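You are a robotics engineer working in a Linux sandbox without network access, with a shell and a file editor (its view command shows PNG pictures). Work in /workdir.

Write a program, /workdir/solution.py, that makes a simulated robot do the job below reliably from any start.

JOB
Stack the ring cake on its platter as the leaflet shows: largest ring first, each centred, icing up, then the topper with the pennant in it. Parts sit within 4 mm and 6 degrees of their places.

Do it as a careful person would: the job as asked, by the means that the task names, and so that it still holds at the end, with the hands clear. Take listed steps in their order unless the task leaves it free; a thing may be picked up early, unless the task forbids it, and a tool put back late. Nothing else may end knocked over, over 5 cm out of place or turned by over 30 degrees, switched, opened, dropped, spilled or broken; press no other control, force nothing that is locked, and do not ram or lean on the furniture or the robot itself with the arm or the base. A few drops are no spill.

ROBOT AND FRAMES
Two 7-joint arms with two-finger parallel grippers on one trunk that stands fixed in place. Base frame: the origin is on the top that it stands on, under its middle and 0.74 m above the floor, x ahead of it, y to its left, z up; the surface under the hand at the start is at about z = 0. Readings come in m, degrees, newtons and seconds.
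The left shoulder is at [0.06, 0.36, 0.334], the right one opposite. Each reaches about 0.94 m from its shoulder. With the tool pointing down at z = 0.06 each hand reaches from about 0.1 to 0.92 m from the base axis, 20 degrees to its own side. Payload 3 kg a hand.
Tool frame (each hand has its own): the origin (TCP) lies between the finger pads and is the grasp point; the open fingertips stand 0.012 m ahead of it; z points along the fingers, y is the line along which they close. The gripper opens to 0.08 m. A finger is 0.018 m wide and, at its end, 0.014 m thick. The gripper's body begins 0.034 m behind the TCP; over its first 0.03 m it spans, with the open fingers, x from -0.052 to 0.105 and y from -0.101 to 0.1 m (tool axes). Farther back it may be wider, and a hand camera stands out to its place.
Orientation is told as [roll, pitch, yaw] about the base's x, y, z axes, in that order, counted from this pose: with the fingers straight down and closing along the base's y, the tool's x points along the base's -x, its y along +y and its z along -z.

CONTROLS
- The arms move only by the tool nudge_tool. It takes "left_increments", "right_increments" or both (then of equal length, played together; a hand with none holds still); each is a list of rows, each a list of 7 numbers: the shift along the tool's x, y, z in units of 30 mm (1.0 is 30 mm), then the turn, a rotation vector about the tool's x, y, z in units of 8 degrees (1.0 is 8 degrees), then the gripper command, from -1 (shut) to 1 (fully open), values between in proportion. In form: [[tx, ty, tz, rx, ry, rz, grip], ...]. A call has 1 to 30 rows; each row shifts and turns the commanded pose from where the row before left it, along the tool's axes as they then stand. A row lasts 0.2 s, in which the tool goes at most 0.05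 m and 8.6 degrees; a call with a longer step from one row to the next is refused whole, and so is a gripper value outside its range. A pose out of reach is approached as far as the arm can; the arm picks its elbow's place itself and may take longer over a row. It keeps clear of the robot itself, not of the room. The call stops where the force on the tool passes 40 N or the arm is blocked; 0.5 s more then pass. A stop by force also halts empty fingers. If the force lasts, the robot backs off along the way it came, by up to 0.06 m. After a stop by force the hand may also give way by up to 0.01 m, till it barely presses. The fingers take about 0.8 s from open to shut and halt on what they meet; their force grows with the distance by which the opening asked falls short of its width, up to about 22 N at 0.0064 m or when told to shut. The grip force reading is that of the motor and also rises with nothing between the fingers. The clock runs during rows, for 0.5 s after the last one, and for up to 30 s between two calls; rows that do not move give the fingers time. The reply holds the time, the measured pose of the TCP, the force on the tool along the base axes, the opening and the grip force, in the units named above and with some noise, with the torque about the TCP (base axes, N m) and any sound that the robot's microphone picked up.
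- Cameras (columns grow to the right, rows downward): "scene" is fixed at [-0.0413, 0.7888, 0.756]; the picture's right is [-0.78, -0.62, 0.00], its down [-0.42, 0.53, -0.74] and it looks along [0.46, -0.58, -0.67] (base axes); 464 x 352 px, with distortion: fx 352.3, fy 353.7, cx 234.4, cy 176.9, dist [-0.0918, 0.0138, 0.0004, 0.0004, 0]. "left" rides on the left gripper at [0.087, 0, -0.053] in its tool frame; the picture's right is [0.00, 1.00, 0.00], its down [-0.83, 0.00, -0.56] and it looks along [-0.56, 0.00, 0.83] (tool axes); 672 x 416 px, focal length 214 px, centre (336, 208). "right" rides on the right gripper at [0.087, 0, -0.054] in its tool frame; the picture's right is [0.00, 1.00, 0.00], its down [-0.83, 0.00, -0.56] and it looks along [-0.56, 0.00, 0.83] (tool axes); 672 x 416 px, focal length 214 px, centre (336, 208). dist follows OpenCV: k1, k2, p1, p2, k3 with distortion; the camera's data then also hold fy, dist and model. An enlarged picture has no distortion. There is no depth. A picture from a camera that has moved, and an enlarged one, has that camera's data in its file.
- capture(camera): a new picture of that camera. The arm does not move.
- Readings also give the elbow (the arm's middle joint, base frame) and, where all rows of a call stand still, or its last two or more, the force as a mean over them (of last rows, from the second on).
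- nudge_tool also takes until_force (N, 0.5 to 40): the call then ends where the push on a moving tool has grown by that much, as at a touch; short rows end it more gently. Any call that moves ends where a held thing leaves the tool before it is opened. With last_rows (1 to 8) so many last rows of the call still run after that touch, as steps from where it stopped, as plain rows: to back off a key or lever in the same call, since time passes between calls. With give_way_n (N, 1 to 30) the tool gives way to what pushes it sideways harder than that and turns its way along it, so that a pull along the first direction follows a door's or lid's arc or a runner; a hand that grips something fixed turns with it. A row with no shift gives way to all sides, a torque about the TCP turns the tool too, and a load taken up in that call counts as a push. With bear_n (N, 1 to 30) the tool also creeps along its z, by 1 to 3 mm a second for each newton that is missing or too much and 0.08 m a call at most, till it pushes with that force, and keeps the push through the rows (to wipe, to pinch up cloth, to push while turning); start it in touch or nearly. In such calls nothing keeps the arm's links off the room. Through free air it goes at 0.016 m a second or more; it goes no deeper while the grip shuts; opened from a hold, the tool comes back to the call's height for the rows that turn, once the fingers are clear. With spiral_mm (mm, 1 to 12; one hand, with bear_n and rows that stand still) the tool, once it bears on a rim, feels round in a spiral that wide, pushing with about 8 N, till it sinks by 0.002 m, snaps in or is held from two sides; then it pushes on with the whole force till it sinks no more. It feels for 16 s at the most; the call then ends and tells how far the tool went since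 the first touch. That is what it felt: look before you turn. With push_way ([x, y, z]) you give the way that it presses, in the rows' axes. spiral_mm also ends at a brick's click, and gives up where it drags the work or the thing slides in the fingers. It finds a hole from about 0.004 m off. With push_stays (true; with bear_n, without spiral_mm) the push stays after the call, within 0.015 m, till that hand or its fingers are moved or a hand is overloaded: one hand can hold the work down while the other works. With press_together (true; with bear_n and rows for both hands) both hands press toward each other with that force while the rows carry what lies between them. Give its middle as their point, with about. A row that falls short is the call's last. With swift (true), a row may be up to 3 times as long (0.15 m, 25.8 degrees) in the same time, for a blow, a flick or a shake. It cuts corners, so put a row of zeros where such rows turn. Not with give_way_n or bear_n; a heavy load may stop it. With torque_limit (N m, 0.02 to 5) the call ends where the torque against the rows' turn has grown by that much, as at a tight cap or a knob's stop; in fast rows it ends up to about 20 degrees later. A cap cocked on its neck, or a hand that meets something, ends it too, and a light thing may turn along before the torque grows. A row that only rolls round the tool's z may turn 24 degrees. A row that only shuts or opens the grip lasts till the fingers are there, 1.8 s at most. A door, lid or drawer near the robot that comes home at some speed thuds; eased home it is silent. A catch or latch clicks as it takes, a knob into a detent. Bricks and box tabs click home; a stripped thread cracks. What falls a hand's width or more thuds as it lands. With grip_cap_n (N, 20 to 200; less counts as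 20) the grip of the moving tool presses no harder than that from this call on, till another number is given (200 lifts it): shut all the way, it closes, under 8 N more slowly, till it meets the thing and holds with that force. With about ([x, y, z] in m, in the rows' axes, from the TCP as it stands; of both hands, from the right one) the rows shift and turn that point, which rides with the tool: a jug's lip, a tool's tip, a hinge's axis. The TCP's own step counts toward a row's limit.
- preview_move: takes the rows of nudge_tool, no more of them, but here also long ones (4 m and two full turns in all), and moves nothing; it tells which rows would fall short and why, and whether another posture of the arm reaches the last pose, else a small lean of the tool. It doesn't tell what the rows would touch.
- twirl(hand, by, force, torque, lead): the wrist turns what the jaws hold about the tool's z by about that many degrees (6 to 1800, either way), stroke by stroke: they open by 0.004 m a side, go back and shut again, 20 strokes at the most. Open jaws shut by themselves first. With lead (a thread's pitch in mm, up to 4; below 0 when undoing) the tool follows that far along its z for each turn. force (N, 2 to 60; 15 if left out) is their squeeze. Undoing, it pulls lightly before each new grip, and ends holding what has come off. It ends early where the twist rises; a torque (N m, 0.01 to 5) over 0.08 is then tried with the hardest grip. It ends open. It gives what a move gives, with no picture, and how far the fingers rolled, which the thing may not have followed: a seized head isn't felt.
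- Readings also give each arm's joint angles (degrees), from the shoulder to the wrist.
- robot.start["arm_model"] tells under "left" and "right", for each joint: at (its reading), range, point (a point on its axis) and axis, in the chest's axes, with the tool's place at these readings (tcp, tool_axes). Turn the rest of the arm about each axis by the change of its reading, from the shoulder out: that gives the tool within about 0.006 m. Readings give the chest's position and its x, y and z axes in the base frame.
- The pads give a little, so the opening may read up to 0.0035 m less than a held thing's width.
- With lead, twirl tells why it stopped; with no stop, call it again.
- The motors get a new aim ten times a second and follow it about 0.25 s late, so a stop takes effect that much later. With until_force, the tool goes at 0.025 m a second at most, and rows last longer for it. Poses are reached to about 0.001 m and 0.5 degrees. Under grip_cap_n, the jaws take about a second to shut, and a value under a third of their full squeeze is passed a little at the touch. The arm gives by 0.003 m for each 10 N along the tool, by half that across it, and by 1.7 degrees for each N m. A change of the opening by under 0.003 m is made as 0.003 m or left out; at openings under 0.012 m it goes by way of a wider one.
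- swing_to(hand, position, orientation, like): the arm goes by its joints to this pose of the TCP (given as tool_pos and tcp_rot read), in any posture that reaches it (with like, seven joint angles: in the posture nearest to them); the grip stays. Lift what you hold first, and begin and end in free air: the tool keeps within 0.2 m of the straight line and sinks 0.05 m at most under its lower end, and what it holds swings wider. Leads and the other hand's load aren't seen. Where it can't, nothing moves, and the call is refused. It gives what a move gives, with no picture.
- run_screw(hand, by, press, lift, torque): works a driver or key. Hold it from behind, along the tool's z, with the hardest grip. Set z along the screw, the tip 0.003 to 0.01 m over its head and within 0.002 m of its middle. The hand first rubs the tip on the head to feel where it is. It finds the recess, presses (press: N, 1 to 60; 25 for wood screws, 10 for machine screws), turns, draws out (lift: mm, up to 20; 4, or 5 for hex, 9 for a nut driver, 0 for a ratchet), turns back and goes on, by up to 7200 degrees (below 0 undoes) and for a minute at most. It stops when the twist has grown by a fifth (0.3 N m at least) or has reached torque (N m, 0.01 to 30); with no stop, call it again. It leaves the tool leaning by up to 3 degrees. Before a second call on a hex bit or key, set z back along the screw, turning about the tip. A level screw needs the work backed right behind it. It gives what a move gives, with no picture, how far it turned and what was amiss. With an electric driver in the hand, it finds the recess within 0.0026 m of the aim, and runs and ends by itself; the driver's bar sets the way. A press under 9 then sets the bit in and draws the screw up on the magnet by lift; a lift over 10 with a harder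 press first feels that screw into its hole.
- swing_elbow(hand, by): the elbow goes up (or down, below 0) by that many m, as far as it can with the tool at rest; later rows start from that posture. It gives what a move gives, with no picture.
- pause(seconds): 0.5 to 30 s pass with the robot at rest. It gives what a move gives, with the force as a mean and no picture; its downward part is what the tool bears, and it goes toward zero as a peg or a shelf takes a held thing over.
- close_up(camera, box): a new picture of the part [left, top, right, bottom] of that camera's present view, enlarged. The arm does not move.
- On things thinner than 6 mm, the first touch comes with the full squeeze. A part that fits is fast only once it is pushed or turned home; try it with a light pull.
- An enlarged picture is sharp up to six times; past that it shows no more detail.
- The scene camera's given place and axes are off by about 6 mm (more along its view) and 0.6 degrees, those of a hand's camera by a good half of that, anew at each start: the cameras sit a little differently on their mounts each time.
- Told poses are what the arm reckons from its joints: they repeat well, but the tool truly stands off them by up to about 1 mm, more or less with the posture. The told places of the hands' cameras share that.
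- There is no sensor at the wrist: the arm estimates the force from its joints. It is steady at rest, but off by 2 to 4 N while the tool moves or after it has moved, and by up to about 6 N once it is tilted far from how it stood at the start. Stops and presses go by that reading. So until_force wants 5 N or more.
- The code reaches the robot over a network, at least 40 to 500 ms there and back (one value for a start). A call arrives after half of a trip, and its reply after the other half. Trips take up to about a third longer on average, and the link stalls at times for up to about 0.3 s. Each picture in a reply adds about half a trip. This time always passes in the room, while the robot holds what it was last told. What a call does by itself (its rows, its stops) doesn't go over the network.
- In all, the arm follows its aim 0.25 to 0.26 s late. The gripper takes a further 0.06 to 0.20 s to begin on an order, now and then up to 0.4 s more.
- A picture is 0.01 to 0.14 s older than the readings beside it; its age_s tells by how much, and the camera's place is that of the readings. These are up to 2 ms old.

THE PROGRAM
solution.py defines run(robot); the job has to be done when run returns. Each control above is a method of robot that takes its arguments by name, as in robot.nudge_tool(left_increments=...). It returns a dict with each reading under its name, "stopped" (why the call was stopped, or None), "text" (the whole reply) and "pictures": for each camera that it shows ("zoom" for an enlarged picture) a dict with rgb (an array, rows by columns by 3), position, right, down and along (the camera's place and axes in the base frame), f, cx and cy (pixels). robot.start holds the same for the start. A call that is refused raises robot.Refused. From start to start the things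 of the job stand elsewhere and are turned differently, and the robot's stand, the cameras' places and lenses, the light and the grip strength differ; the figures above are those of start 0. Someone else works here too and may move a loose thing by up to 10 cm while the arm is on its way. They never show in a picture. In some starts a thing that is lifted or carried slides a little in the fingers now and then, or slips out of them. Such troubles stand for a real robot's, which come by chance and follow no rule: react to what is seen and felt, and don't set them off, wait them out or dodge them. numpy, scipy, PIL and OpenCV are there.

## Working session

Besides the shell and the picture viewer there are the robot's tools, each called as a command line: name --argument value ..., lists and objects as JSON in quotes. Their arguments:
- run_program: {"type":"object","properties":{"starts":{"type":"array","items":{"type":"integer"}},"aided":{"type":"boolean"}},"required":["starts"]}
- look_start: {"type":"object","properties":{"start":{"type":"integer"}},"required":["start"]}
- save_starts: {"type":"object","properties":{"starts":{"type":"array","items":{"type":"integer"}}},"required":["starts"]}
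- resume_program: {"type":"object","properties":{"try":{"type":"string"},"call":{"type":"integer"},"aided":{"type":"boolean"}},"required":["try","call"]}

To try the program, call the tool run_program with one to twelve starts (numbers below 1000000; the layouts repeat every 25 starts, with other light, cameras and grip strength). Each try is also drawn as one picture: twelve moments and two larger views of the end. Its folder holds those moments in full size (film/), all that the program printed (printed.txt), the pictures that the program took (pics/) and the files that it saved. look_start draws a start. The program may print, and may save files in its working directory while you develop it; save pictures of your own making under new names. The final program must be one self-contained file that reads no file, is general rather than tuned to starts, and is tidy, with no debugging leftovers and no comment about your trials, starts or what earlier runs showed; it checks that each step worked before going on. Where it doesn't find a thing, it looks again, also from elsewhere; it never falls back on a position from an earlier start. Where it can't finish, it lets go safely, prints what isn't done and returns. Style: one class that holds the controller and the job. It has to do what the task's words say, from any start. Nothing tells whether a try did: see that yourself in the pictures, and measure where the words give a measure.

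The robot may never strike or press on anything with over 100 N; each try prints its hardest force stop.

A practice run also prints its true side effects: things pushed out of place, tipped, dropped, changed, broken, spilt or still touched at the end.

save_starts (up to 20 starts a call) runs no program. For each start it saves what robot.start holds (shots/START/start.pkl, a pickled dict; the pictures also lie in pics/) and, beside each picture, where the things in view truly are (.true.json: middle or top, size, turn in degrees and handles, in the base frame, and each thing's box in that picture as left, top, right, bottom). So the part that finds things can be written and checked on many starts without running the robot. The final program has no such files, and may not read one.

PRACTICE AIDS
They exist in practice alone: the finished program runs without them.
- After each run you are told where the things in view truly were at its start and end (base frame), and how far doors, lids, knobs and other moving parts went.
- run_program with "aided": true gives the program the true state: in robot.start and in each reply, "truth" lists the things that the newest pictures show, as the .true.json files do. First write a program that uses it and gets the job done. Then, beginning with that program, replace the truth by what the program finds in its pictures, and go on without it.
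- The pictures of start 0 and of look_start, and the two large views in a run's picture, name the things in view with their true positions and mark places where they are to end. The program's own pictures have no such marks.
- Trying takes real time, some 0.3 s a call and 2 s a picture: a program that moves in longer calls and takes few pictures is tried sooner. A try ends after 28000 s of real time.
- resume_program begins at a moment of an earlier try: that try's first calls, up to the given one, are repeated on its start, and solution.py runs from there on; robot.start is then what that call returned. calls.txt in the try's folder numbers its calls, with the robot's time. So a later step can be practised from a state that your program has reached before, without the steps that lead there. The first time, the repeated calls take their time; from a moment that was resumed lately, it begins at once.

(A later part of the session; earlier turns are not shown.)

```bash
cd /workdir && cp job_v10.py solution.py; for d in runs/072_start*; do echo "== $d $(grep -E '^END' $d/out.txt | sed 's/.* 50:/50:/') $(grep -E '^(The cake|Not in)' $d/out.txt | cut -c1-40)"; grep -E "INJECT|SWEEP|DETOUR|MOVED|Error|check .* FAIL|blocked" $d/out.txt | cut -c1-112; done
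```

```text
== runs/072_start246 50:0,0 topper:0,0 pennant:181,29/89 1343.2 Not in place: pennant
   INJECT topper [0.405, 0.2635, 0.1488] call 392
   check topper FAIL 105.6,14.1,-150.0 true 105.0,15.0,-10.0 0 555.6
   INJECT pennant [0.4314, 0.2205, 0.1858] call 450
   check pennant FAIL 118.6,-40.6,-164.6 true 76.0,-37.5,-23.0 89 648.2
SWEEP pennant ('right', [0.335, 0.148, 0.019], [0.065, 0.038, 0.0], [-0.14, 0.24, -0.96]) 480
   MOVED pennant [0.376, 0.194, 0.024] [0.434, 0.236, 0.007] tilt 89 nudge_tool 698.4 L [0.1896, 0.71, 0.3539] R
   check pennant FAIL 180.4,-8.2,-164.9 true 134.0,4.5,-25.0 89 722.4
DETOUR pennant None 736.9 508
SWEEP pennant ('right', [0.393, 0.186, 0.022], [0.039, 0.023, 0.0], [0.11, 0.37, -0.92]) 508
   MOVED pennant [0.434, 0.236, 0.007] [0.438, 0.235, 0.007] tilt 89 nudge_tool 772.9 L [0.1899, 0.7101, 0.3544]
   check pennant FAIL 185.2,-12.7,-164.7 true 138.0,3.5,-25.0 89 798.6
DETOUR pennant None 813.5 536
SWEEP pennant ('left', [0.455, 0.25, 0.022], [-0.0, -0.075, 0.0], [-0.26, -0.28, -0.92]) 536
   MOVED pennant [0.438, 0.235, 0.007] [0.438, 0.232, 0.014] tilt 89 nudge_tool 842.8 L [0.4559, 0.2272, 0.0251]
   MOVED pennant [0.438, 0.232, 0.014] [0.437, 0.234, 0.007] tilt 89 nudge_tool 844.0 L [0.4552, 0.2276, 0.074] 
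   check pennant FAIL 183.5,-12.8,-165.3 true 137.0,2.5,-25.0 89 862.2
DETOUR pennant None 877.6 560
SWEEP pennant ('right', [0.395, 0.185, 0.019], [0.013, 0.008, 0.0], [-0.14, 0.24, -0.96]) 560
   MOVED pennant [0.437, 0.234, 0.007] [0.444, 0.241, 0.007] tilt 89 nudge_tool 913.6 L [0.19, 0.7102, 0.3543] R
   check pennant FAIL 190.4,-3.4,-164.5 true 144.0,9.5,-25.0 89 938.9
DETOUR pennant None 953.7 588
SWEEP pennant ('right', [0.403, 0.204, 0.02], [0.028, 0.01, 0.0], [-0.09, 0.26, -0.96]) 588
   MOVED pennant [0.444, 0.241, 0.007] [0.467, 0.252, 0.007] tilt 89 nudge_tool 990.4 L [0.19, 0.7096, 0.3537] R
   check pennant FAIL 213.7,9.8,-165.8 true 167.0,20.5,-25.0 89 1016.0
DETOUR pennant None 1031.0 616
SWEEP pennant ('right', [0.428, 0.215, 0.02], [0.014, 0.005, 0.0], [-0.09, 0.26, -0.96]) 616
   MOVED pennant [0.467, 0.252, 0.007] [0.477, 0.257, 0.007] tilt 89 nudge_tool 1066.2 L [0.1901, 0.7101, 0.3542
   check pennant FAIL 222.2,16.9,-165.2 true 177.0,25.5,-25.0 89 1091.7
DETOUR pennant None 1105.2 644
SWEEP pennant ('right', [0.434, 0.229, 0.022], [0.015, 0.003, 0.0], [0.21, 0.32, -0.92]) 644
   check pennant FAIL 223.1,16.4,-164.8 true 177.0,24.5,-25.0 89 1163.6
DETOUR pennant None 1179.1 672
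SWEEP pennant ('right', [0.435, 0.229, 0.022], [0.015, 0.003, 0.0], [0.21, 0.32, -0.92]) 672
   check pennant FAIL 223.5,16.2,-164.2 true 177.0,24.5,-25.0 89 1243.8
DETOUR pennant None 1258.1 700
SWEEP pennant ('right', [0.438, 0.215, 0.022], [0.014, 0.005, 0.0], [0.15, 0.35, -0.92]) 700
   MOVED pennant [0.477, 0.256, 0.007] [0.481, 0.26, 0.007] tilt 89 nudge_tool 1293.7 L [0.1902, 0.7102, 0.3541]
   check pennant FAIL 227.3,22.4,-165.7 true 181.0,28.5,-25.0 89 1320.8
== runs/072_start249 50:0,1 topper:0,1 pennant:18,30 1250.5 The cake is stacked, with topper and pen
   INJECT topper [0.4587, 0.2715, 0.1338] call 391
   check topper FAIL 130.9,24.9,-144.7 true 122.0,26.0,-14.0 99 583.4
SWEEP topper ('right', [0.425, 0.235, 0.019], [0.0, 0.06, 0.0], [-0.28, 0.0, -0.96]) 423
   MOVED topper [0.422, 0.276, 0.02] [0.407, 0.317, 0.02] tilt 101 nudge_tool 630.0 L [0.1901, 0.7101, 0.3542] R
   check topper FAIL 115.5,73.2,-146.2 true 108.0,66.0,-14.0 99 655.3
DETOUR topper ('left', ([0.409, 0.318, 0.026], 56, 25), ([0.359, -0.005, 0.026], -85, 25)) 661.5 452
   check topper FAIL 61.2,-262.0,-145.5 true 61.0,-252.0,-14.0 99 715.4
   INJECT pennant [0.4056, 0.2274, 0.1851] call 528
   check pennant FAIL 98.7,-47.2,-163.5 true 86.0,-72.5,-25.0 89 834.9
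SWEEP pennant ('right', [0.324, 0.145, 0.019], [0.075, -0.0, 0.0], [0.0, 0.28, -0.96]) 558
   MOVED pennant [0.386, 0.16, 0.007] [0.423, 0.187, 0.007] tilt 89 nudge_tool 886.8 L [0.19, 0.7097, 0.3539] R 
   check pennant FAIL 91.2,-30.4,-165.2 true 123.0,-44.5,-25.0 89 912.2
DETOUR pennant ('right', ([0.406, 0.178, 0.02], 100, 6), ([0.359, -0.005, 0.02], 175, 6)) 927.0 586
   check pennant FAIL 16.1,-251.7,-163.7 true 59.0,-217.5,-25.0 89 978.8
   check pennant FAIL 16.4,-251.7,-164.3 true 60.0,-217.5,-25.0 89 1057.1
   check pennant FAIL 18.0,-251.9,-163.3 true 62.0,-216.5,-25.0 89 1114.7
   check pennant FAIL 17.0,-237.1,-163.9 true 48.0,-252.5,-25.0 89 1178.0
== runs/072_start250 50:0,0 topper:0,0 pennant:-15,7 1102.5 The cake is stacked, with topper and pen
   INJECT topper [0.4056, 0.2636, 0.1485] call 394
   check topper FAIL 125.2,40.3,-146.0 true 126.0,50.0,-14.0 99 621.0
SWEEP topper ('left', [0.412, 0.254, 0.022], [0.038, 0.065, 0.0], [-0.37, -0.11, -0.92]) 426
   MOVED topper [0.426, 0.3, 0.02] [0.428, 0.305, 0.02] tilt 99 nudge_tool 658.9 L [0.4206, 0.2665, 0.0239] R [0
   check topper FAIL 128.0,45.8,-146.3 true 128.0,55.0,-14.0 99 677.7
DETOUR topper ('left', ([0.429, 0.305, 0.025], -9, 12), ([0.36, -0.005, 0.025], -15, 12)) 684.0 451
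   check topper FAIL 58.3,-265.3,-145.5 true 58.0,-255.0,-14.0 99 734.1
   INJECT pennant [0.4053, 0.2277, 0.1862] call 526
   check pennant FAIL 132.2,-49.1,-163.5 true 111.0,-72.5,-25.0 89 858.2
SWEEP pennant ('right', [0.39, 0.186, 0.019], [0.048, -0.057, 0.0], [-0.18, 0.21, -0.96]) 556
   MOVED pennant [0.411, 0.159, 0.007] [0.456, 0.107, 0.007] tilt 89 nudge_tool 912.0 L [0.1896, 0.71, 0.3541] R
   check pennant FAIL 177.0,-102.4,-164.0 true 156.0,-124.5,-25.0 89 939.0
   check pennant FAIL 177.8,-102.5,-164.3 true 156.0,-125.5,-25.0 89 1008.4
== runs/072_start251 50:0,0 topper:0,0 pennant:17,30/3 1120.4 The cake is stacked, with topper and pen
   INJECT topper [0.406, 0.2641, 0.1489] call 393
   check topper FAIL 178.4,71.9,-145.9 true 172.0,64.0,-14.0 99 588.4
SWEEP topper ('left', [0.448, 0.273, 0.019], [0.013, 0.074, 0.0], [-0.27, 0.05, -0.96]) 425
   MOVED topper [0.472, 0.314, 0.02] [0.481, 0.327, 0.02] tilt 99 nudge_tool 625.2 L [0.4523, 0.2959, 0.0212] R 
   check topper FAIL 190.0,81.7,-145.6 true 181.0,77.0,-14.0 99 643.5
DETOUR topper ('left', ([0.481, 0.328, 0.025], -53, 12), ([0.36, -0.005, 0.025], -175, 12)) 649.8 450
   check topper FAIL 57.5,-265.1,-145.2 true 57.0,-255.0,-14.0 99 701.5
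   INJECT pennant [0.4051, 0.227, 0.1861] call 524
   check pennant FAIL 107.2,-44.4,-163.0 true 67.0,-42.5,-23.0 89 818.3
SWEEP pennant ('right', [0.324, 0.146, 0.019], [0.07, 0.026, 0.0], [-0.09, 0.26, -0.96]) 554
   MOVED pennant [0.367, 0.189, 0.025] [0.429, 0.221, 0.007] tilt 89 nudge_tool 870.4 L [0.1903, 0.7101, 0.3542]
   check pennant FAIL 173.9,-19.7,-164.7 true 129.0,-10.5,-25.0 89 897.8
DETOUR pennant None 913.8 582
SWEEP pennant ('right', [0.424, 0.241, 0.022], [-0.013, -0.074, 0.0], [-0.21, 0.32, -0.92]) 582
   MOVED pennant [0.429, 0.221, 0.007] [0.425, 0.211, 0.007] tilt 89 nudge_tool 952.7 L [0.1902, 0.7099, 0.3543]
   check pennant FAIL 169.8,-28.1,-164.8 true 125.0,-20.5,-25.0 89 978.3
DETOUR pennant ('right', ([0.437, 0.195, 0.02], 158, 6), ([0.36, -0.005, 0.02], 25, 6)) 993.0 610
   check pennant FAIL 37.2,-265.4,-164.0 true 83.0,-245.5,-25.0 89 1047.3
== runs/072_start253 50:1,0 topper:1,-1 pennant:-12,2/3 898.3 The cake is stacked, with topper and pen
   INJECT topper [0.4594, 0.2221, 0.1343] call 391
   check topper FAIL 130.1,5.2,-144.7 true 122.0,6.0,-14.0 99 544.4
SWEEP topper ('right', [0.426, 0.157, 0.022], [-0.013, 0.074, 0.0], [-0.21, -0.32, -0.92]) 423
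   MOVED topper [0.422, 0.206, 0.02] [0.422, 0.216, 0.02] tilt 98 nudge_tool 587.6 L [0.19, 0.71, 0.3539] R [0.4
   check topper FAIL 132.3,15.9,-144.3 true 122.0,15.0,-11.0 98 609.3
DETOUR topper ('right', ([0.423, 0.215, 0.026], -177, 12), ([0.359, -0.056, 0.026], 85, 12)) 615.0 452
   check topper FAIL 58.8,-265.5,-146.3 true 59.0,-255.0,-11.0 98 658.6
   INJECT pennant [0.4332, 0.1712, 0.1853] call 519
   check pennant FAIL 133.6,-41.1,-163.9 true 118.0,-65.5,-25.0 89 747.1
SWEEP pennant ('right', [0.393, 0.14, 0.022], [0.039, -0.046, 0.0], [0.04, 0.38, -0.92]) 549
   MOVED pennant [0.418, 0.116, 0.007] [0.453, 0.075, 0.007] tilt 89 nudge_tool 798.4 L [0.19, 0.7097, 0.354] R 
   check pennant FAIL 172.8,-82.6,-163.5 true 153.0,-106.5,-25.0 89 822.5
== runs/072_start254 50:0,1 topper:0,1 pennant:17,30/3 1183.1 The cake is stacked, with topper and pen
   INJECT topper [0.4587, 0.2224, 0.1337] call 393
   check topper FAIL 134.5,40.6,-144.8 true 125.0,41.0,-14.0 99 709.8
SWEEP topper ('left', [0.434, 0.197, 0.022], [0.026, 0.07, 0.0], [-0.34, -0.17, -0.92]) 425
   MOVED topper [0.425, 0.241, 0.02] [0.422, 0.249, 0.02] tilt 99 nudge_tool 752.3 L [0.4604, 0.2677, 0.0235] R 
   check topper FAIL 131.4,53.1,-145.2 true 122.0,49.0,-14.0 99 772.3
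DETOUR topper ('right', ([0.423, 0.249, 0.026], -176, 12), ([0.36, -0.055, 0.026], 65, 12)) 779.3 450
   check topper FAIL 59.5,-264.1,-145.0 true 60.0,-254.0,-14.0 99 835.6
   INJECT pennant [0.4315, 0.172, 0.1857] call 517
   check pennant FAIL 135.0,-49.8,-163.8 true 143.0,-75.5,-25.0 89 950.3
SWEEP pennant ('left', [0.497, 0.103, 0.017], [-0.014, 0.005, 0.0], [0.0, 0.0, -1.0]) 547
   check pennant FAIL 134.6,-48.8,-164.0 true 140.0,-75.5,-25.0 89 1022.2
DETOUR pennant ('left', ([0.456, 0.114, 0.019], -70, 0), ([0.36, -0.055, 0.019], -5, 0)) 1038.0 571
   check pennant FAIL 17.6,-253.2,-166.2 true 58.0,-256.5,-25.0 89 1098.4
== runs/072_start256 50:-1,1 topper:-1,1 pennant:16,30 1060.3 The cake is stacked, with topper and pen
   INJECT topper [0.4304, 0.2678, 0.1394] call 399
   check topper FAIL 104.0,26.5,-133.7 true 102.0,27.0,-10.0 180 590.1
SWEEP topper ('right', [0.404, 0.236, 0.019], [0.0, 0.075, 0.0], [-0.28, 0.0, -0.96]) 431
   MOVED topper [0.402, 0.277, 0.026] [0.383, 0.332, 0.026] tilt 180 nudge_tool 637.2 L [0.1902, 0.7104, 0.3535]
   check topper FAIL 85.2,80.7,-133.4 true 83.0,82.0,-10.0 180 662.4
DETOUR topper ('left', ([0.383, 0.333, 0.029], -120, 12), ([0.358, -0.005, 0.029], -175, 44)) 668.3 460
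   check topper FAIL 44.4,-265.8,-145.0 true 54.0,-263.0,-14.0 99 717.1
   INJECT pennant [0.4306, 0.2226, 0.1858] call 535
   check pennant FAIL 141.8,-47.3,-164.3 true 162.0,-67.5,-25.0 89 834.5
SWEEP pennant ('left', [0.515, 0.176, 0.022], [-0.015, 0.0, 0.0], [0.26, 0.28, -0.92]) 565
   check pennant FAIL 141.5,-47.6,-164.1 true 161.0,-67.5,-25.0 89 900.4
DETOUR pennant ('right', ([0.474, 0.178, 0.019], 22, 0), ([0.358, -0.005, 0.019], 145, 0)) 915.1 589
   check pennant FAIL 129.3,-308.6,-163.8 true 105.0,-246.5,-25.0 89 969.6
== runs/072_start257 50:0,0 topper:1,-1 pennant:19,29/3 1216.5 The cake is stacked, with topper and pen
   INJECT topper [0.4591, 0.2702, 0.1334] call 393
   check topper FAIL 125.3,58.2,-144.2 true 116.0,55.0,-14.0 99 663.7
SWEEP topper ('left', [0.415, 0.266, 0.019], [0.048, 0.057, 0.0], [-0.21, 0.18, -0.96]) 425
   MOVED topper [0.416, 0.305, 0.02] [0.419, 0.31, 0.02] tilt 99 nudge_tool 704.8 L [0.4632, 0.3226, 0.0205] R [
   check topper FAIL 124.6,69.1,-144.4 true 119.0,60.0,-14.0 99 722.3
DETOUR topper ('left', ([0.421, 0.31, 0.026], 61, 12), ([0.36, -0.007, 0.026], -95, 12)) 728.6 450
   check topper FAIL 59.5,-267.0,-145.5 true 61.0,-255.0,-14.0 99 783.0
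   INJECT pennant [0.4463, 0.2167, 0.1679] call 525
   check pennant FAIL 148.3,-42.8,-163.9 true 164.0,-69.5,-25.0 89 912.2
SWEEP pennant ('right', [0.503, 0.169, 0.022], [-0.034, -0.029, 0.0], [0.38, -0.04, -0.92]) 555
   MOVED pennant [0.464, 0.162, 0.007] [0.451, 0.154, 0.007] tilt 89 nudge_tool 964.8 L [0.1901, 0.7097, 0.3543]
   check pennant FAIL 138.9,-49.4,-163.7 true 151.0,-77.5,-25.0 89 994.6
DETOUR pennant ('right', ([0.457, 0.177, 0.02], 7, 0), ([0.36, -0.007, 0.02], 145, 0)) 1009.8 583
   check pennant FAIL 85.8,-275.2,-163.8 true 62.0,-216.5,-25.0 89 1069.2
DETOUR pennant ('right', ([0.351, -0.001, 0.02], 145, 0), ([0.36, -0.007, 0.02], 85, 0)) 1084.7 615
   check pennant FAIL 54.2,-299.8,-163.5 true 78.0,-240.5,-25.0 89 1137.4
```

```bash
cd /workdir && wc -l job.py && cat job.py | sed -n 1,420p
```

```text
1335 job.py
"""Stacks a ring cake on its platter and crowns it with the topper and the pennant.

Things are found in the hands' cameras by their colours and measured by their outlines. Large rings are carried on
fingers spread in the hole, small ones in a light pinch. Each part is checked in its place before the next is taken.
Lengths are in m; a ring is named by its diameter in mm. A part's frame lies on its axis, where it bears on its seat.
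"""
from itertools import product
from types import SimpleNamespace

import cv2
import numpy as np
from scipy.spatial.transform import Rotation

UP = np.array([0.0, 0.0, 1.0])
FINGERS_DOWN = np.diag([-1.0, 1.0, -1.0])
HANDS = ("right", "left")
SIDE = {"right": -1, "left": 1}
OTHER = {"right": "left", "left": "right"}
CAMERA = np.array([0.087, 0.0, -0.053])  # in the tool's frame
HEEL = np.array([0.0, 0.0, -0.207])  # the point of the tool's axis that is nearest to the wrist
WRIST_OFFSET = 0.088
TIP_AHEAD = 0.012
FINGER_HALF = 0.009
FINGER_THICK = 0.01345
SWING_HEIGHT = 0.32
SLIDE = 0.022  # so far the topper or the pennant may slide down in the fingers and still be held
SIGHT_BIAS = 0.0004  # seen at a slant, the seat seems this much farther from the camera than it is

BOARD_HEIGHT = 0.005
RINGS = tuple(range(150, 40, -10))
PARTS = (*RINGS, "topper", "pennant")
SMALL_RINGS = (70, 60, 50)  # those that fit between the fingers
OVER_CAKE = 0.06  # a part nearer than this to the platter's axis is on or over the cake
RING_HEIGHT = 0.013
RING_WALL = 0.0168
PLATTER_HEIGHT = 0.020
TOPPER_HEIGHT = 0.031
PEG_LENGTH = 0.010
SOCKET_DEPTH = 0.026
TOPPER_RADIUS = 0.0119
FLANGE_RADIUS = 0.016
STICK_RADIUS = 0.003
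KNOB = np.array([0.0, 0.0, 0.082])
FLAG_TIP = np.array([0.0, -0.041, 0.0645])

# Colour contrasts, as weights on the logarithms of red, green and blue.
WARM = np.array([1.0, 0.0, -1.0])
RED = np.array([1.0, -1.0, 0.0])
BLUE = np.array([0.0, 1.0, -1.0])
LIGHT = np.full(3, 1 / 3)
ANY = np.zeros(3)
BOARD_COLOUR = np.array([0.0, 0.20, 0.26])


def frame(position, rotation=None):
    """A pose as a 4 x 4 matrix."""
    pose = np.eye(4)
    pose[:3, 3] = position
    if rotation is not None:
        pose[:3, :3] = rotation
    return pose


def turn(vector):
    """The rotation matrix of a rotation vector."""
    return Rotation.from_rotvec(vector).as_matrix()


def facing(yaw, pitch=0.0):
    """A hand's rotation for a yaw and a pitch in degrees; a positive pitch raises its camera."""
    return Rotation.from_euler("yz", [pitch, yaw], degrees=True).as_matrix() @ FINGERS_DOWN


def raised(pose, height):
    """A pose moved straight up."""
    return frame(height * UP) @ pose


def upright(pose):
    """Tells whether a thing stands, rather than lies."""
    return pose[2, 2] > 0.8


def sideways(pose):
    """Tells whether a hand's fingers point to the side, rather than down."""
    return pose[2, 2] > -0.7


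def between(before, after):
    """The shift and the rotation vector that lead from one pose to another, in the axes of the first."""
    change = np.linalg.inv(before) @ after
    return change[:3, 3], Rotation.from_matrix(change[:3, :3]).as_rotvec()


def waypoints(path, step):
    """Fills a path with poses that are one row's shift and turn apart at the most."""
    poses = path[:1]
    for before, after in zip(path, path[1:]):
        shift, spin = between(before, after)
        count = int(np.ceil(max(np.linalg.norm(shift) / step, np.degrees(np.linalg.norm(spin)) / 8.3) - 1e-6))
        poses += [before @ frame(part * shift, turn(part * spin)) for part in np.linspace(0, 1, count + 1)[1:]]
    return poses


def place_points(pose, points):
    """Brings points from the frame of a pose into the outer frame."""
    return points @ pose[:3, :3].T + pose[:3, 3]


def circle(radius, height, count):
    """Points on a level circle round the origin."""
    angle = np.linspace(0, 2 * np.pi, count, endpoint=False)
    return np.c_[radius * np.cos(angle), radius * np.sin(angle), np.full(count, height)]


def unit(vectors):
    """Vectors scaled to the length 1."""
    return vectors / np.maximum(np.linalg.norm(vectors, axis=-1, keepdims=True), 1e-12)


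def longest_run(flags):
    """The first and last index of the longest stretch of true values."""
    changes = np.flatnonzero(np.diff(np.r_[0, flags, 0, 1, 0].astype(int))).reshape(-1, 2)
    return changes[np.diff(changes).argmax()] - [0, 1]


def rim_edge(eye, radius, height, count, side=0):
    """A level circle seen from `eye`: its points and outward normals; with `side`, its near (1) or far (-1) part."""
    points = circle(radius, height, count)
    facing_eye = np.sum(unit(points - height * UP) * unit(eye - points), axis=1)
    points = points[{0: facing_eye < 2, 1: facing_eye > 0.25, -1: facing_eye < -0.02}[side]]
    return points, unit(np.cross(points - eye, np.cross(UP, points)))


def side_edges(eye, radius, heights):
    """The two sides of an upright cylinder seen from `eye`."""
    toward, distance = unit(eye * [1, 1, 0]), np.hypot(*eye[:2])
    if distance < 3 * radius:
        return np.zeros((0, 3)), np.zeros((0, 3))
    aside = np.cross(UP, toward) * np.sqrt(1 - (radius / distance) ** 2)
    normals = np.repeat(toward * radius / distance + [aside, -aside], len(heights), axis=0)
    return radius * normals + np.outer(np.tile(heights, 2), UP), normals


def foot_edge(eye, radius):
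    """The rounded lower end of an upright stick seen from `eye`."""
    ray = unit(radius * UP - eye)
    across = unit(np.cross(ray, UP))
    normals = circle(1, 0, 32)[:, :2] @ [across, np.cross(ray, across)]
    normals = normals[normals[:, 2] < -0.05]
    return radius * (UP + normals), normals


def flag_edges(eye):
    """The two free sides of the pennant's flag seen from `eye`."""
    roots = np.repeat([[0, -0.003, 0.052], [0, -0.003, 0.0775]], 30, axis=0)
    points = roots + np.tile(np.linspace(0.1, 0.85, 30), 2)[:, None] * (FLAG_TIP - roots)
    normals = unit(np.cross(points - eye, FLAG_TIP - roots))
    return points, normals * np.sign(normals[:, 2:] * (roots - FLAG_TIP)[:, 2:])


def mid_radius(size):
    """The radius of the middle of a ring's wall; `size` is the ring's diameter in mm."""
    return size / 2000 - RING_WALL / 2


def ring_edges(eye, size):
    """The inner and outer outline of a ring, whose wall is a rectangle with rounded corners in section."""
    middle = mid_radius(size) + 0.00025
    outward = np.tile(circle(1, 0, max(48, size * 2 // 3)), (2, 1))
    sight = np.c_[outward @ eye - middle, np.full(len(outward), eye[2] - RING_HEIGHT / 2)]
    sides, spread = np.repeat([1, -1], len(outward) // 2), np.pi / 2
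    for _ in range(3):
        angle = np.arctan2(sight[:, 1], sight[:, 0]) + sides * spread
        normal = np.c_[np.cos(angle), np.sin(angle)]
        corner = np.where(normal[:, 1:] > 0, 0.0055, 0.004)
        section = np.sign(normal) * ([RING_WALL / 2 - 0.00025, RING_HEIGHT / 2] - corner) + corner * normal
        spread = np.arccos(np.minimum(np.sum(section * normal, axis=1) / np.linalg.norm(sight, axis=1), 1))
    section += [middle, RING_HEIGHT / 2]
    return section[:, :1] * outward + section[:, 1:] * UP, normal[:, :1] * outward + normal[:, 1:] * UP


def fences(board):
    """Points that mark off the leaflet behind the board and the trug, with what is in it, at the board's right end."""
    (near, right), (far, left) = board
    leaflet = [[far + 0.013 + z / 2, (left + right) / 2 + y, z, 0]
               for y in np.arange(-0.225, 0.23, 0.015) for z in np.arange(0, 0.27, 0.015)]
    section = ((0.01, 0.02), (0.01, 0.035), (0.01, 0.05), (0.01, 0.065), (0.03, 0.07), (0.06, 0.08), (0.09, 0.085))
    trug = [[x, right - out, z, 0] for x in np.arange(near - 0.015, far + 0.03, 0.015) for out, z in section]
    return np.array(leaflet + trug)


def block(centre, width, height):
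    """Points that mark off the sides and the top of a square block on the board."""
    across = np.linspace(-width / 2, width / 2, 7)
    return np.array([[centre[0] + x, centre[1] + y, BOARD_HEIGHT + z, 0] for x, y in product(across, across)
                     for z in (np.linspace(0.003, height, 3) if max(abs(x), abs(y)) > 0.49 * width else [height])])


class RingCake:
    """The controller of both arms, what they know of the table, and the job."""

    def __init__(self, robot):
        self.robot = robot
        self.readings = robot.start
        chest = np.array(robot.start["chest position"])
        self.shoulder = {h: chest + robot.start["arm_model"][h]["point"][0] for h in HANDS}
        self.aim = {h: self.tool(h) for h in HANDS}  # the commanded poses
        self.opening = {h: 0.08 for h in HANDS}  # the commanded openings
        self.held = {h: None for h in HANDS}  # the load's name and its pose in the tool's frame
        self.working = set(HANDS)  # the hands that are not parked
        self.hand = HANDS[0]  # the hand that was last sent somewhere
        self.mount = {h: np.eye(4) for h in HANDS}  # corrections of the cameras' poses
        self.cast = {h: np.zeros(3, np.float32) for h in HANDS}  # corrections of their colours
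        self.camera = {h: self.view(h, robot.start["pictures"][h]) for h in HANDS}
        self.board = None  # two opposite corners
        self.area = None  # the points of the ground grid on which things may lie
        self.fixtures = np.zeros((0, 4))
        self.things = {}  # the poses in which things were last seen
        self.home = {}  # and those in which they were first seen
        self.stack = []  # the parts that are on the platter
        self.done = 0  # how many of them were found in their places
        self.upset = False  # whether the last attempt may have disturbed the part beneath
        self.undermined = False  # whether the top ring lacks a sound bed
        self.icing_up = True  # whether it shows its icing

    # ------------------------------------------------------------------ controller

    def tool(self, hand):
        """A hand's measured pose."""
        rotation = Rotation.from_euler("xyz", self.readings[hand + "_tcp_rot"], degrees=True)
        return frame(self.readings[hand + "_tool_pos"], rotation.as_matrix() @ FINGERS_DOWN)

    def nudge(self, hand, rows, **options):
        """Plays rows with one hand and returns why they were stopped, if they were."""
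        self.readings = self.robot.nudge_tool(**{hand + "_increments": rows}, **options)
        return self.readings["stopped"]

    def move(self, hand, path, step=0.04, settle=1, **options):
        """Moves a hand through a list of poses. Fails if it meets something, falls short or loses its load."""
        for _ in range(12):
            poses = waypoints([self.aim[hand], *path], step)
            poses += poses[-1:] * settle
            rows = [np.r_[shift / 0.03, np.degrees(spin) / 8, self.opening[hand] / 0.04 - 1].tolist()
                    for shift, spin in map(between, poses, poses[1:31])]
            stopped = self.nudge(hand, rows, **options) if rows else None
            self.aim[hand], path = poses[len(rows)], poses[len(rows) + 1:]
            if stopped or np.linalg.norm((self.tool(hand) - self.aim[hand])[:3, 3]) > 0.004:
                self.aim[hand], self.upset = self.tool(hand), True
                if "left the tool" not in str(stopped) or not self.feels_hold(hand):
                    return False
                nearest = np.linalg.norm((poses - self.aim[hand]) * [0.3, 0.3, 0.3, 1], axis=(1, 2)).argmin()
                path = poses[nearest + 1:] or poses[-1:]
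            elif not path:
                return True
        return False

    def set_opening(self, hand, width):
        """Drives the fingers to an opening and returns their measured opening and force."""
        self.opening[hand] = width
        if self.nudge(hand, [[0.0] * 6 + [float(width / 0.04 - 1)]] * 2):
            self.aim[hand] = self.tool(hand)
        return self.readings[hand + "_gripper_width"], self.readings[hand + "_gripper_force"]

    def feels_hold(self, hand):
        """Tells whether something keeps the fingers from closing or from spreading."""
        pinching = self.held[hand] and self.held[hand][0] in SMALL_RINGS
        for _ in range(3):
            width, force = self.readings[hand + "_gripper_width"], self.readings[hand + "_gripper_force"]
            if (force > 0.35 and width > 0.004) or (not pinching and self.opening[hand] - width > 0.0006):
                return True
            self.readings = self.robot.pause(seconds=0.5)
        return False

    def posture(self, hand, pose):
        """How far the wrist is from the shoulder, across the tool and in all, and the angle of the last joint."""
        outward = pose[:3, :3].T @ (place_points(pose, HEEL) - self.shoulder[hand])
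        across = np.hypot(*outward[:2]) - WRIST_OFFSET
        roll = (SIDE[hand] * np.degrees(np.arctan2(-outward[1], -outward[0])) + 225) % 360 - 225
        return across, np.hypot(across, outward[2]), roll

    def grazes_cake(self, hand, pose):
        """Tells whether the wrist, which lies crosswise on the shoulder's side of the hand, comes too near the cake."""
        heel = place_points(pose, HEEL)
        aside = unit(np.cross(pose[:3, 2], heel - self.shoulder[hand]))
        wrist = heel + WRIST_OFFSET * np.cross(pose[:3, 2], aside) + np.outer(np.linspace(-0.09, 0.09, 5), aside)
        for name in self.stack:
            radius, height = (name / 2000, RING_HEIGHT) if name in RINGS else (FLANGE_RADIUS, TOPPER_HEIGHT)
            x, y, z = (wrist - self.things[name][:3, 3]).T
            if np.hypot(np.maximum(np.hypot(x, y) - radius, 0), np.maximum(z - height, 0)).min() < 0.077:
                return True
        return False

    def ease(self, hand, pose):
        """Rates how well an arm reaches a pose: 1 with room to spare, below 0 not at all."""
        if sideways(pose):
            outward = (pose[:3, 3] - self.shoulder[hand]) * [1, 1, 0]
            aligned = unit(pose[:3, 2] * [1, 1, 0]) @ unit(turn(-0.9 * SIDE[hand] * UP) @ outward)
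            return min((aligned - 0.95) / 0.05, (np.linalg.norm(outward) - 0.5) / 0.05, -2 * pose[2, 0])
        if self.grazes_cake(hand, pose):
            return -1.0
        across, span, roll = self.posture(hand, pose)
        apart = np.hypot(*(place_points(pose, HEEL) - self.shoulder[OTHER[hand]])[:2])
        near = min(across - 0.195, span - 0.222, apart - 0.235) / 0.03
        return min(near, (0.709 - span) / 0.06, (roll + 180) / 70, (95 - roll) / 50, 1.0)

    # ------------------------------------------------------------------ room

    def shape(self, name):
        """Balls (x, y, z, radius) that fill a thing, in the thing's frame."""
        if name in RINGS:
            parts = [(circle(mid_radius(name), RING_HEIGHT / 2, name // 3), RING_WALL / 2)]
        elif name == "platter":
            parts = [(circle(radius, -0.01, count), 0.01) for radius, count in ((0.08, 60), (0.05, 20), (0.02, 8))]
        elif name == "topper":
            parts = [(circle(0.011, 0.003, 10), 0.005), (np.outer([0.001, 0.012, 0.022], UP), 0.012)]
        else:
            flag = [[0, -out, z] for z in (0.058, 0.065, 0.072) for out in np.arange(0.006, 0.04, 0.006)]
            parts = [(np.outer(np.arange(0.004, 0.082, 0.004), UP), 0.0045), (np.array(flag), 0.004)]
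        return np.vstack([np.c_[points, np.full(len(points), radius)] for points, radius in parts])

    def balls(self, name, pose):
        """Balls that fill a thing in a pose."""
        shape = self.shape(name)
        return np.c_[place_points(pose, shape[:, :3]), shape[:, 3]]

    def obstacles(self, *ignored):
        """Balls that fill all that is known to stand on the table, but for the ignored things."""
        things = [self.balls(name, pose) for name, pose in self.things.items() if name not in ignored]
        return np.vstack([self.fixtures, *things])

    def hand_boxes(self, opening, load=None, slide=0.0):
        """The centres and half sizes of boxes that fill the hand and its load, in the tool's frame."""
        spans = [(-0.02, 0.02, -0.102, 0.102, -0.11, -0.034), (-0.055, 0.03, -0.018, 0.018, -0.11, -0.05),
                 (0.02, 0.118, -0.016, 0.016, -0.1, -0.048), (-0.05, 0.05, -0.05, 0.093, -0.3, -0.11)]
        for side in (1, -1):
            for half, faces, back, front in ((0.009, (0, 0.014), -0.008, TIP_AHEAD),
                                             (0.0105, (0.003, 0.021), -0.02, -0.008),
                                             (0.0105, (0.003, 0.026), -0.034, -0.02)):
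                spans.append((-half, half, *sorted(side * (opening / 2 + face) for face in faces), back, front))
        spans = np.array(spans)
        centres, halves = (spans[:, ::2] + spans[:, 1::2]) / 2, (spans[:, 1::2] - spans[:, ::2]) / 2
        if load:
            shape = self.shape(load[0])[::2]
            centres = np.vstack([centres, place_points(load[1], shape[:, :3]) + slide / 2 * UP])
            halves = np.vstack([halves, 0.8 * shape[:, 3:] + slide / 2 * UP])
        return centres, halves

    def clearance(self, pose, boxes, balls):
        """The smallest gap between the boxes of a hand in a pose and the balls, up to 0.05 m."""
        local = (balls[:, :3] - pose[:3, 3]) @ pose[:3, :3]
        near = (np.abs(local[:, :2]).max(1) < 0.18) & (local[:, 2] < 0.14)
        outside = np.abs(local[near, None] - boxes[0]) - boxes[1]
        gaps = np.linalg.norm(np.maximum(outside, 0), axis=2) + np.minimum(outside.max(2), 0) - balls[near, 3:]
        return gaps.min(initial=0.05)

    def travel(self, hand, goal):
        """Brings a hand to a pose, once the other one is out of the way."""
        if OTHER[hand] in self.working and not self.park(OTHER[hand]):
            return False
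        self.working.add(hand)
        self.hand = hand
        return self.swing(hand, goal)

    def swing(self, hand, goal, split=True):
        """Brings a hand to a pose by its joints, high above everything."""
        start, above = (raised(pose, max(0, SWING_HEIGHT + 0.1 * sideways(pose) - pose[2, 3]))
                        for pose in (self.aim[hand], goal))
        self.move(hand, [start], step=0.048, settle=0)
        if self.aim[hand][2, 3] < start[2, 3] - 0.04:
            return False
        heel = place_points(above, HEEL) - self.shoulder[hand]
        wrist = (100, 60, -140) if sideways(goal) else (0, 60, self.posture(hand, above)[2])
        like = np.r_[-SIDE[hand] * np.degrees(np.arctan2(heel[1], heel[0])), 0, 0, 120, wrist]
        angles = Rotation.from_matrix(above[:3, :3] @ FINGERS_DOWN).as_euler("xyz", degrees=True)
        try:
            self.readings = self.robot.swing_to(hand=hand, position=above[:3, 3].tolist(),
                                                orientation=angles.tolist(), like=like.tolist())
        except self.robot.Refused:
            if split and (sideways(start) or sideways(goal)):  # the wrist makes a long turn in two parts
                halfway = frame(start[:3, 3], facing(-90 * SIDE[hand]))
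                return self.swing(hand, halfway, split=False) and self.swing(hand, goal, split=False)
            return not sideways(goal) and self.cross(hand, goal)
        self.aim[hand] = self.tool(hand) if self.readings["stopped"] else above
        return not self.readings["stopped"] and self.move(hand, [goal], step=0.048)

    def cross(self, hand, goal):
        """Brings a hand to a pose by a low arc that keeps it and its load clear of all things."""
        start, load, base = self.aim[hand], self.held[hand], self.shoulder[hand]
        ends = np.array([start[:3, 3], goal[:3, 3]]) - base
        swing = np.radians(SIDE[hand] * (self.posture(hand, goal)[2] - self.posture(hand, start)[2]))
        swing += np.diff(np.arctan2(ends[:, 1], ends[:, 0]))[0]
        lean = Rotation.from_matrix((turn(swing * UP) @ start[:3, :3]).T @ goal[:3, :3]).as_rotvec()
        step = 0.028 if load else 0.04
        count = int(max(np.linalg.norm((ends[1] - ends[0])[:2]) / step,
                        np.degrees(np.hypot(swing, np.linalg.norm(lean))) / 7.5)) + 1
        nearest = min(0.34, *np.hypot(ends[:, 0], ends[:, 1]))
        boxes = self.hand_boxes(self.opening[hand], load, 0 if not load or load[0] in RINGS else SLIDE)
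        balls = self.obstacles(load and load[0])
        margin, floor = (0.016, 0.028) if load else (0.025, 0.05)
        path = []
        for part in np.linspace(0, 1, count + 1):
            point = ends[0] + part * (ends[1] - ends[0])
            point[:2] *= max(1, nearest / np.hypot(*point[:2]))
            pose = frame(base + point, turn(part * swing * UP) @ start[:3, :3] @ turn(part * lean))
            if load:
                pose[2, 3] = min(start[2, 3], goal[2, 3])
            lowest = (place_points(pose, boxes[0])[:, 2] - boxes[1] @ np.abs(pose[2, :3])).min()
            pose[2, 3] += max(0, BOARD_HEIGHT + floor - lowest)
            while (self.clearance(pose, boxes, balls) < margin or self.grazes_cake(hand, pose)) and pose[2, 3] < 0.4:
                pose[2, 3] += 0.005
            path.append(pose)
        heights = np.array([pose[2, 3] for pose in path])
        heights = np.max([heights, np.r_[heights[1:], 0], np.r_[0, heights[:-1]]], axis=0)
        heights = np.minimum(np.maximum.accumulate(heights), np.maximum.accumulate(heights[::-1])[::-1])
        for pose, height in zip(path, heights):
            pose[2, 3] = height
        return self.move(hand, path + [goal], step=0.04 if load else 0.048)

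    def park(self, hand):
```

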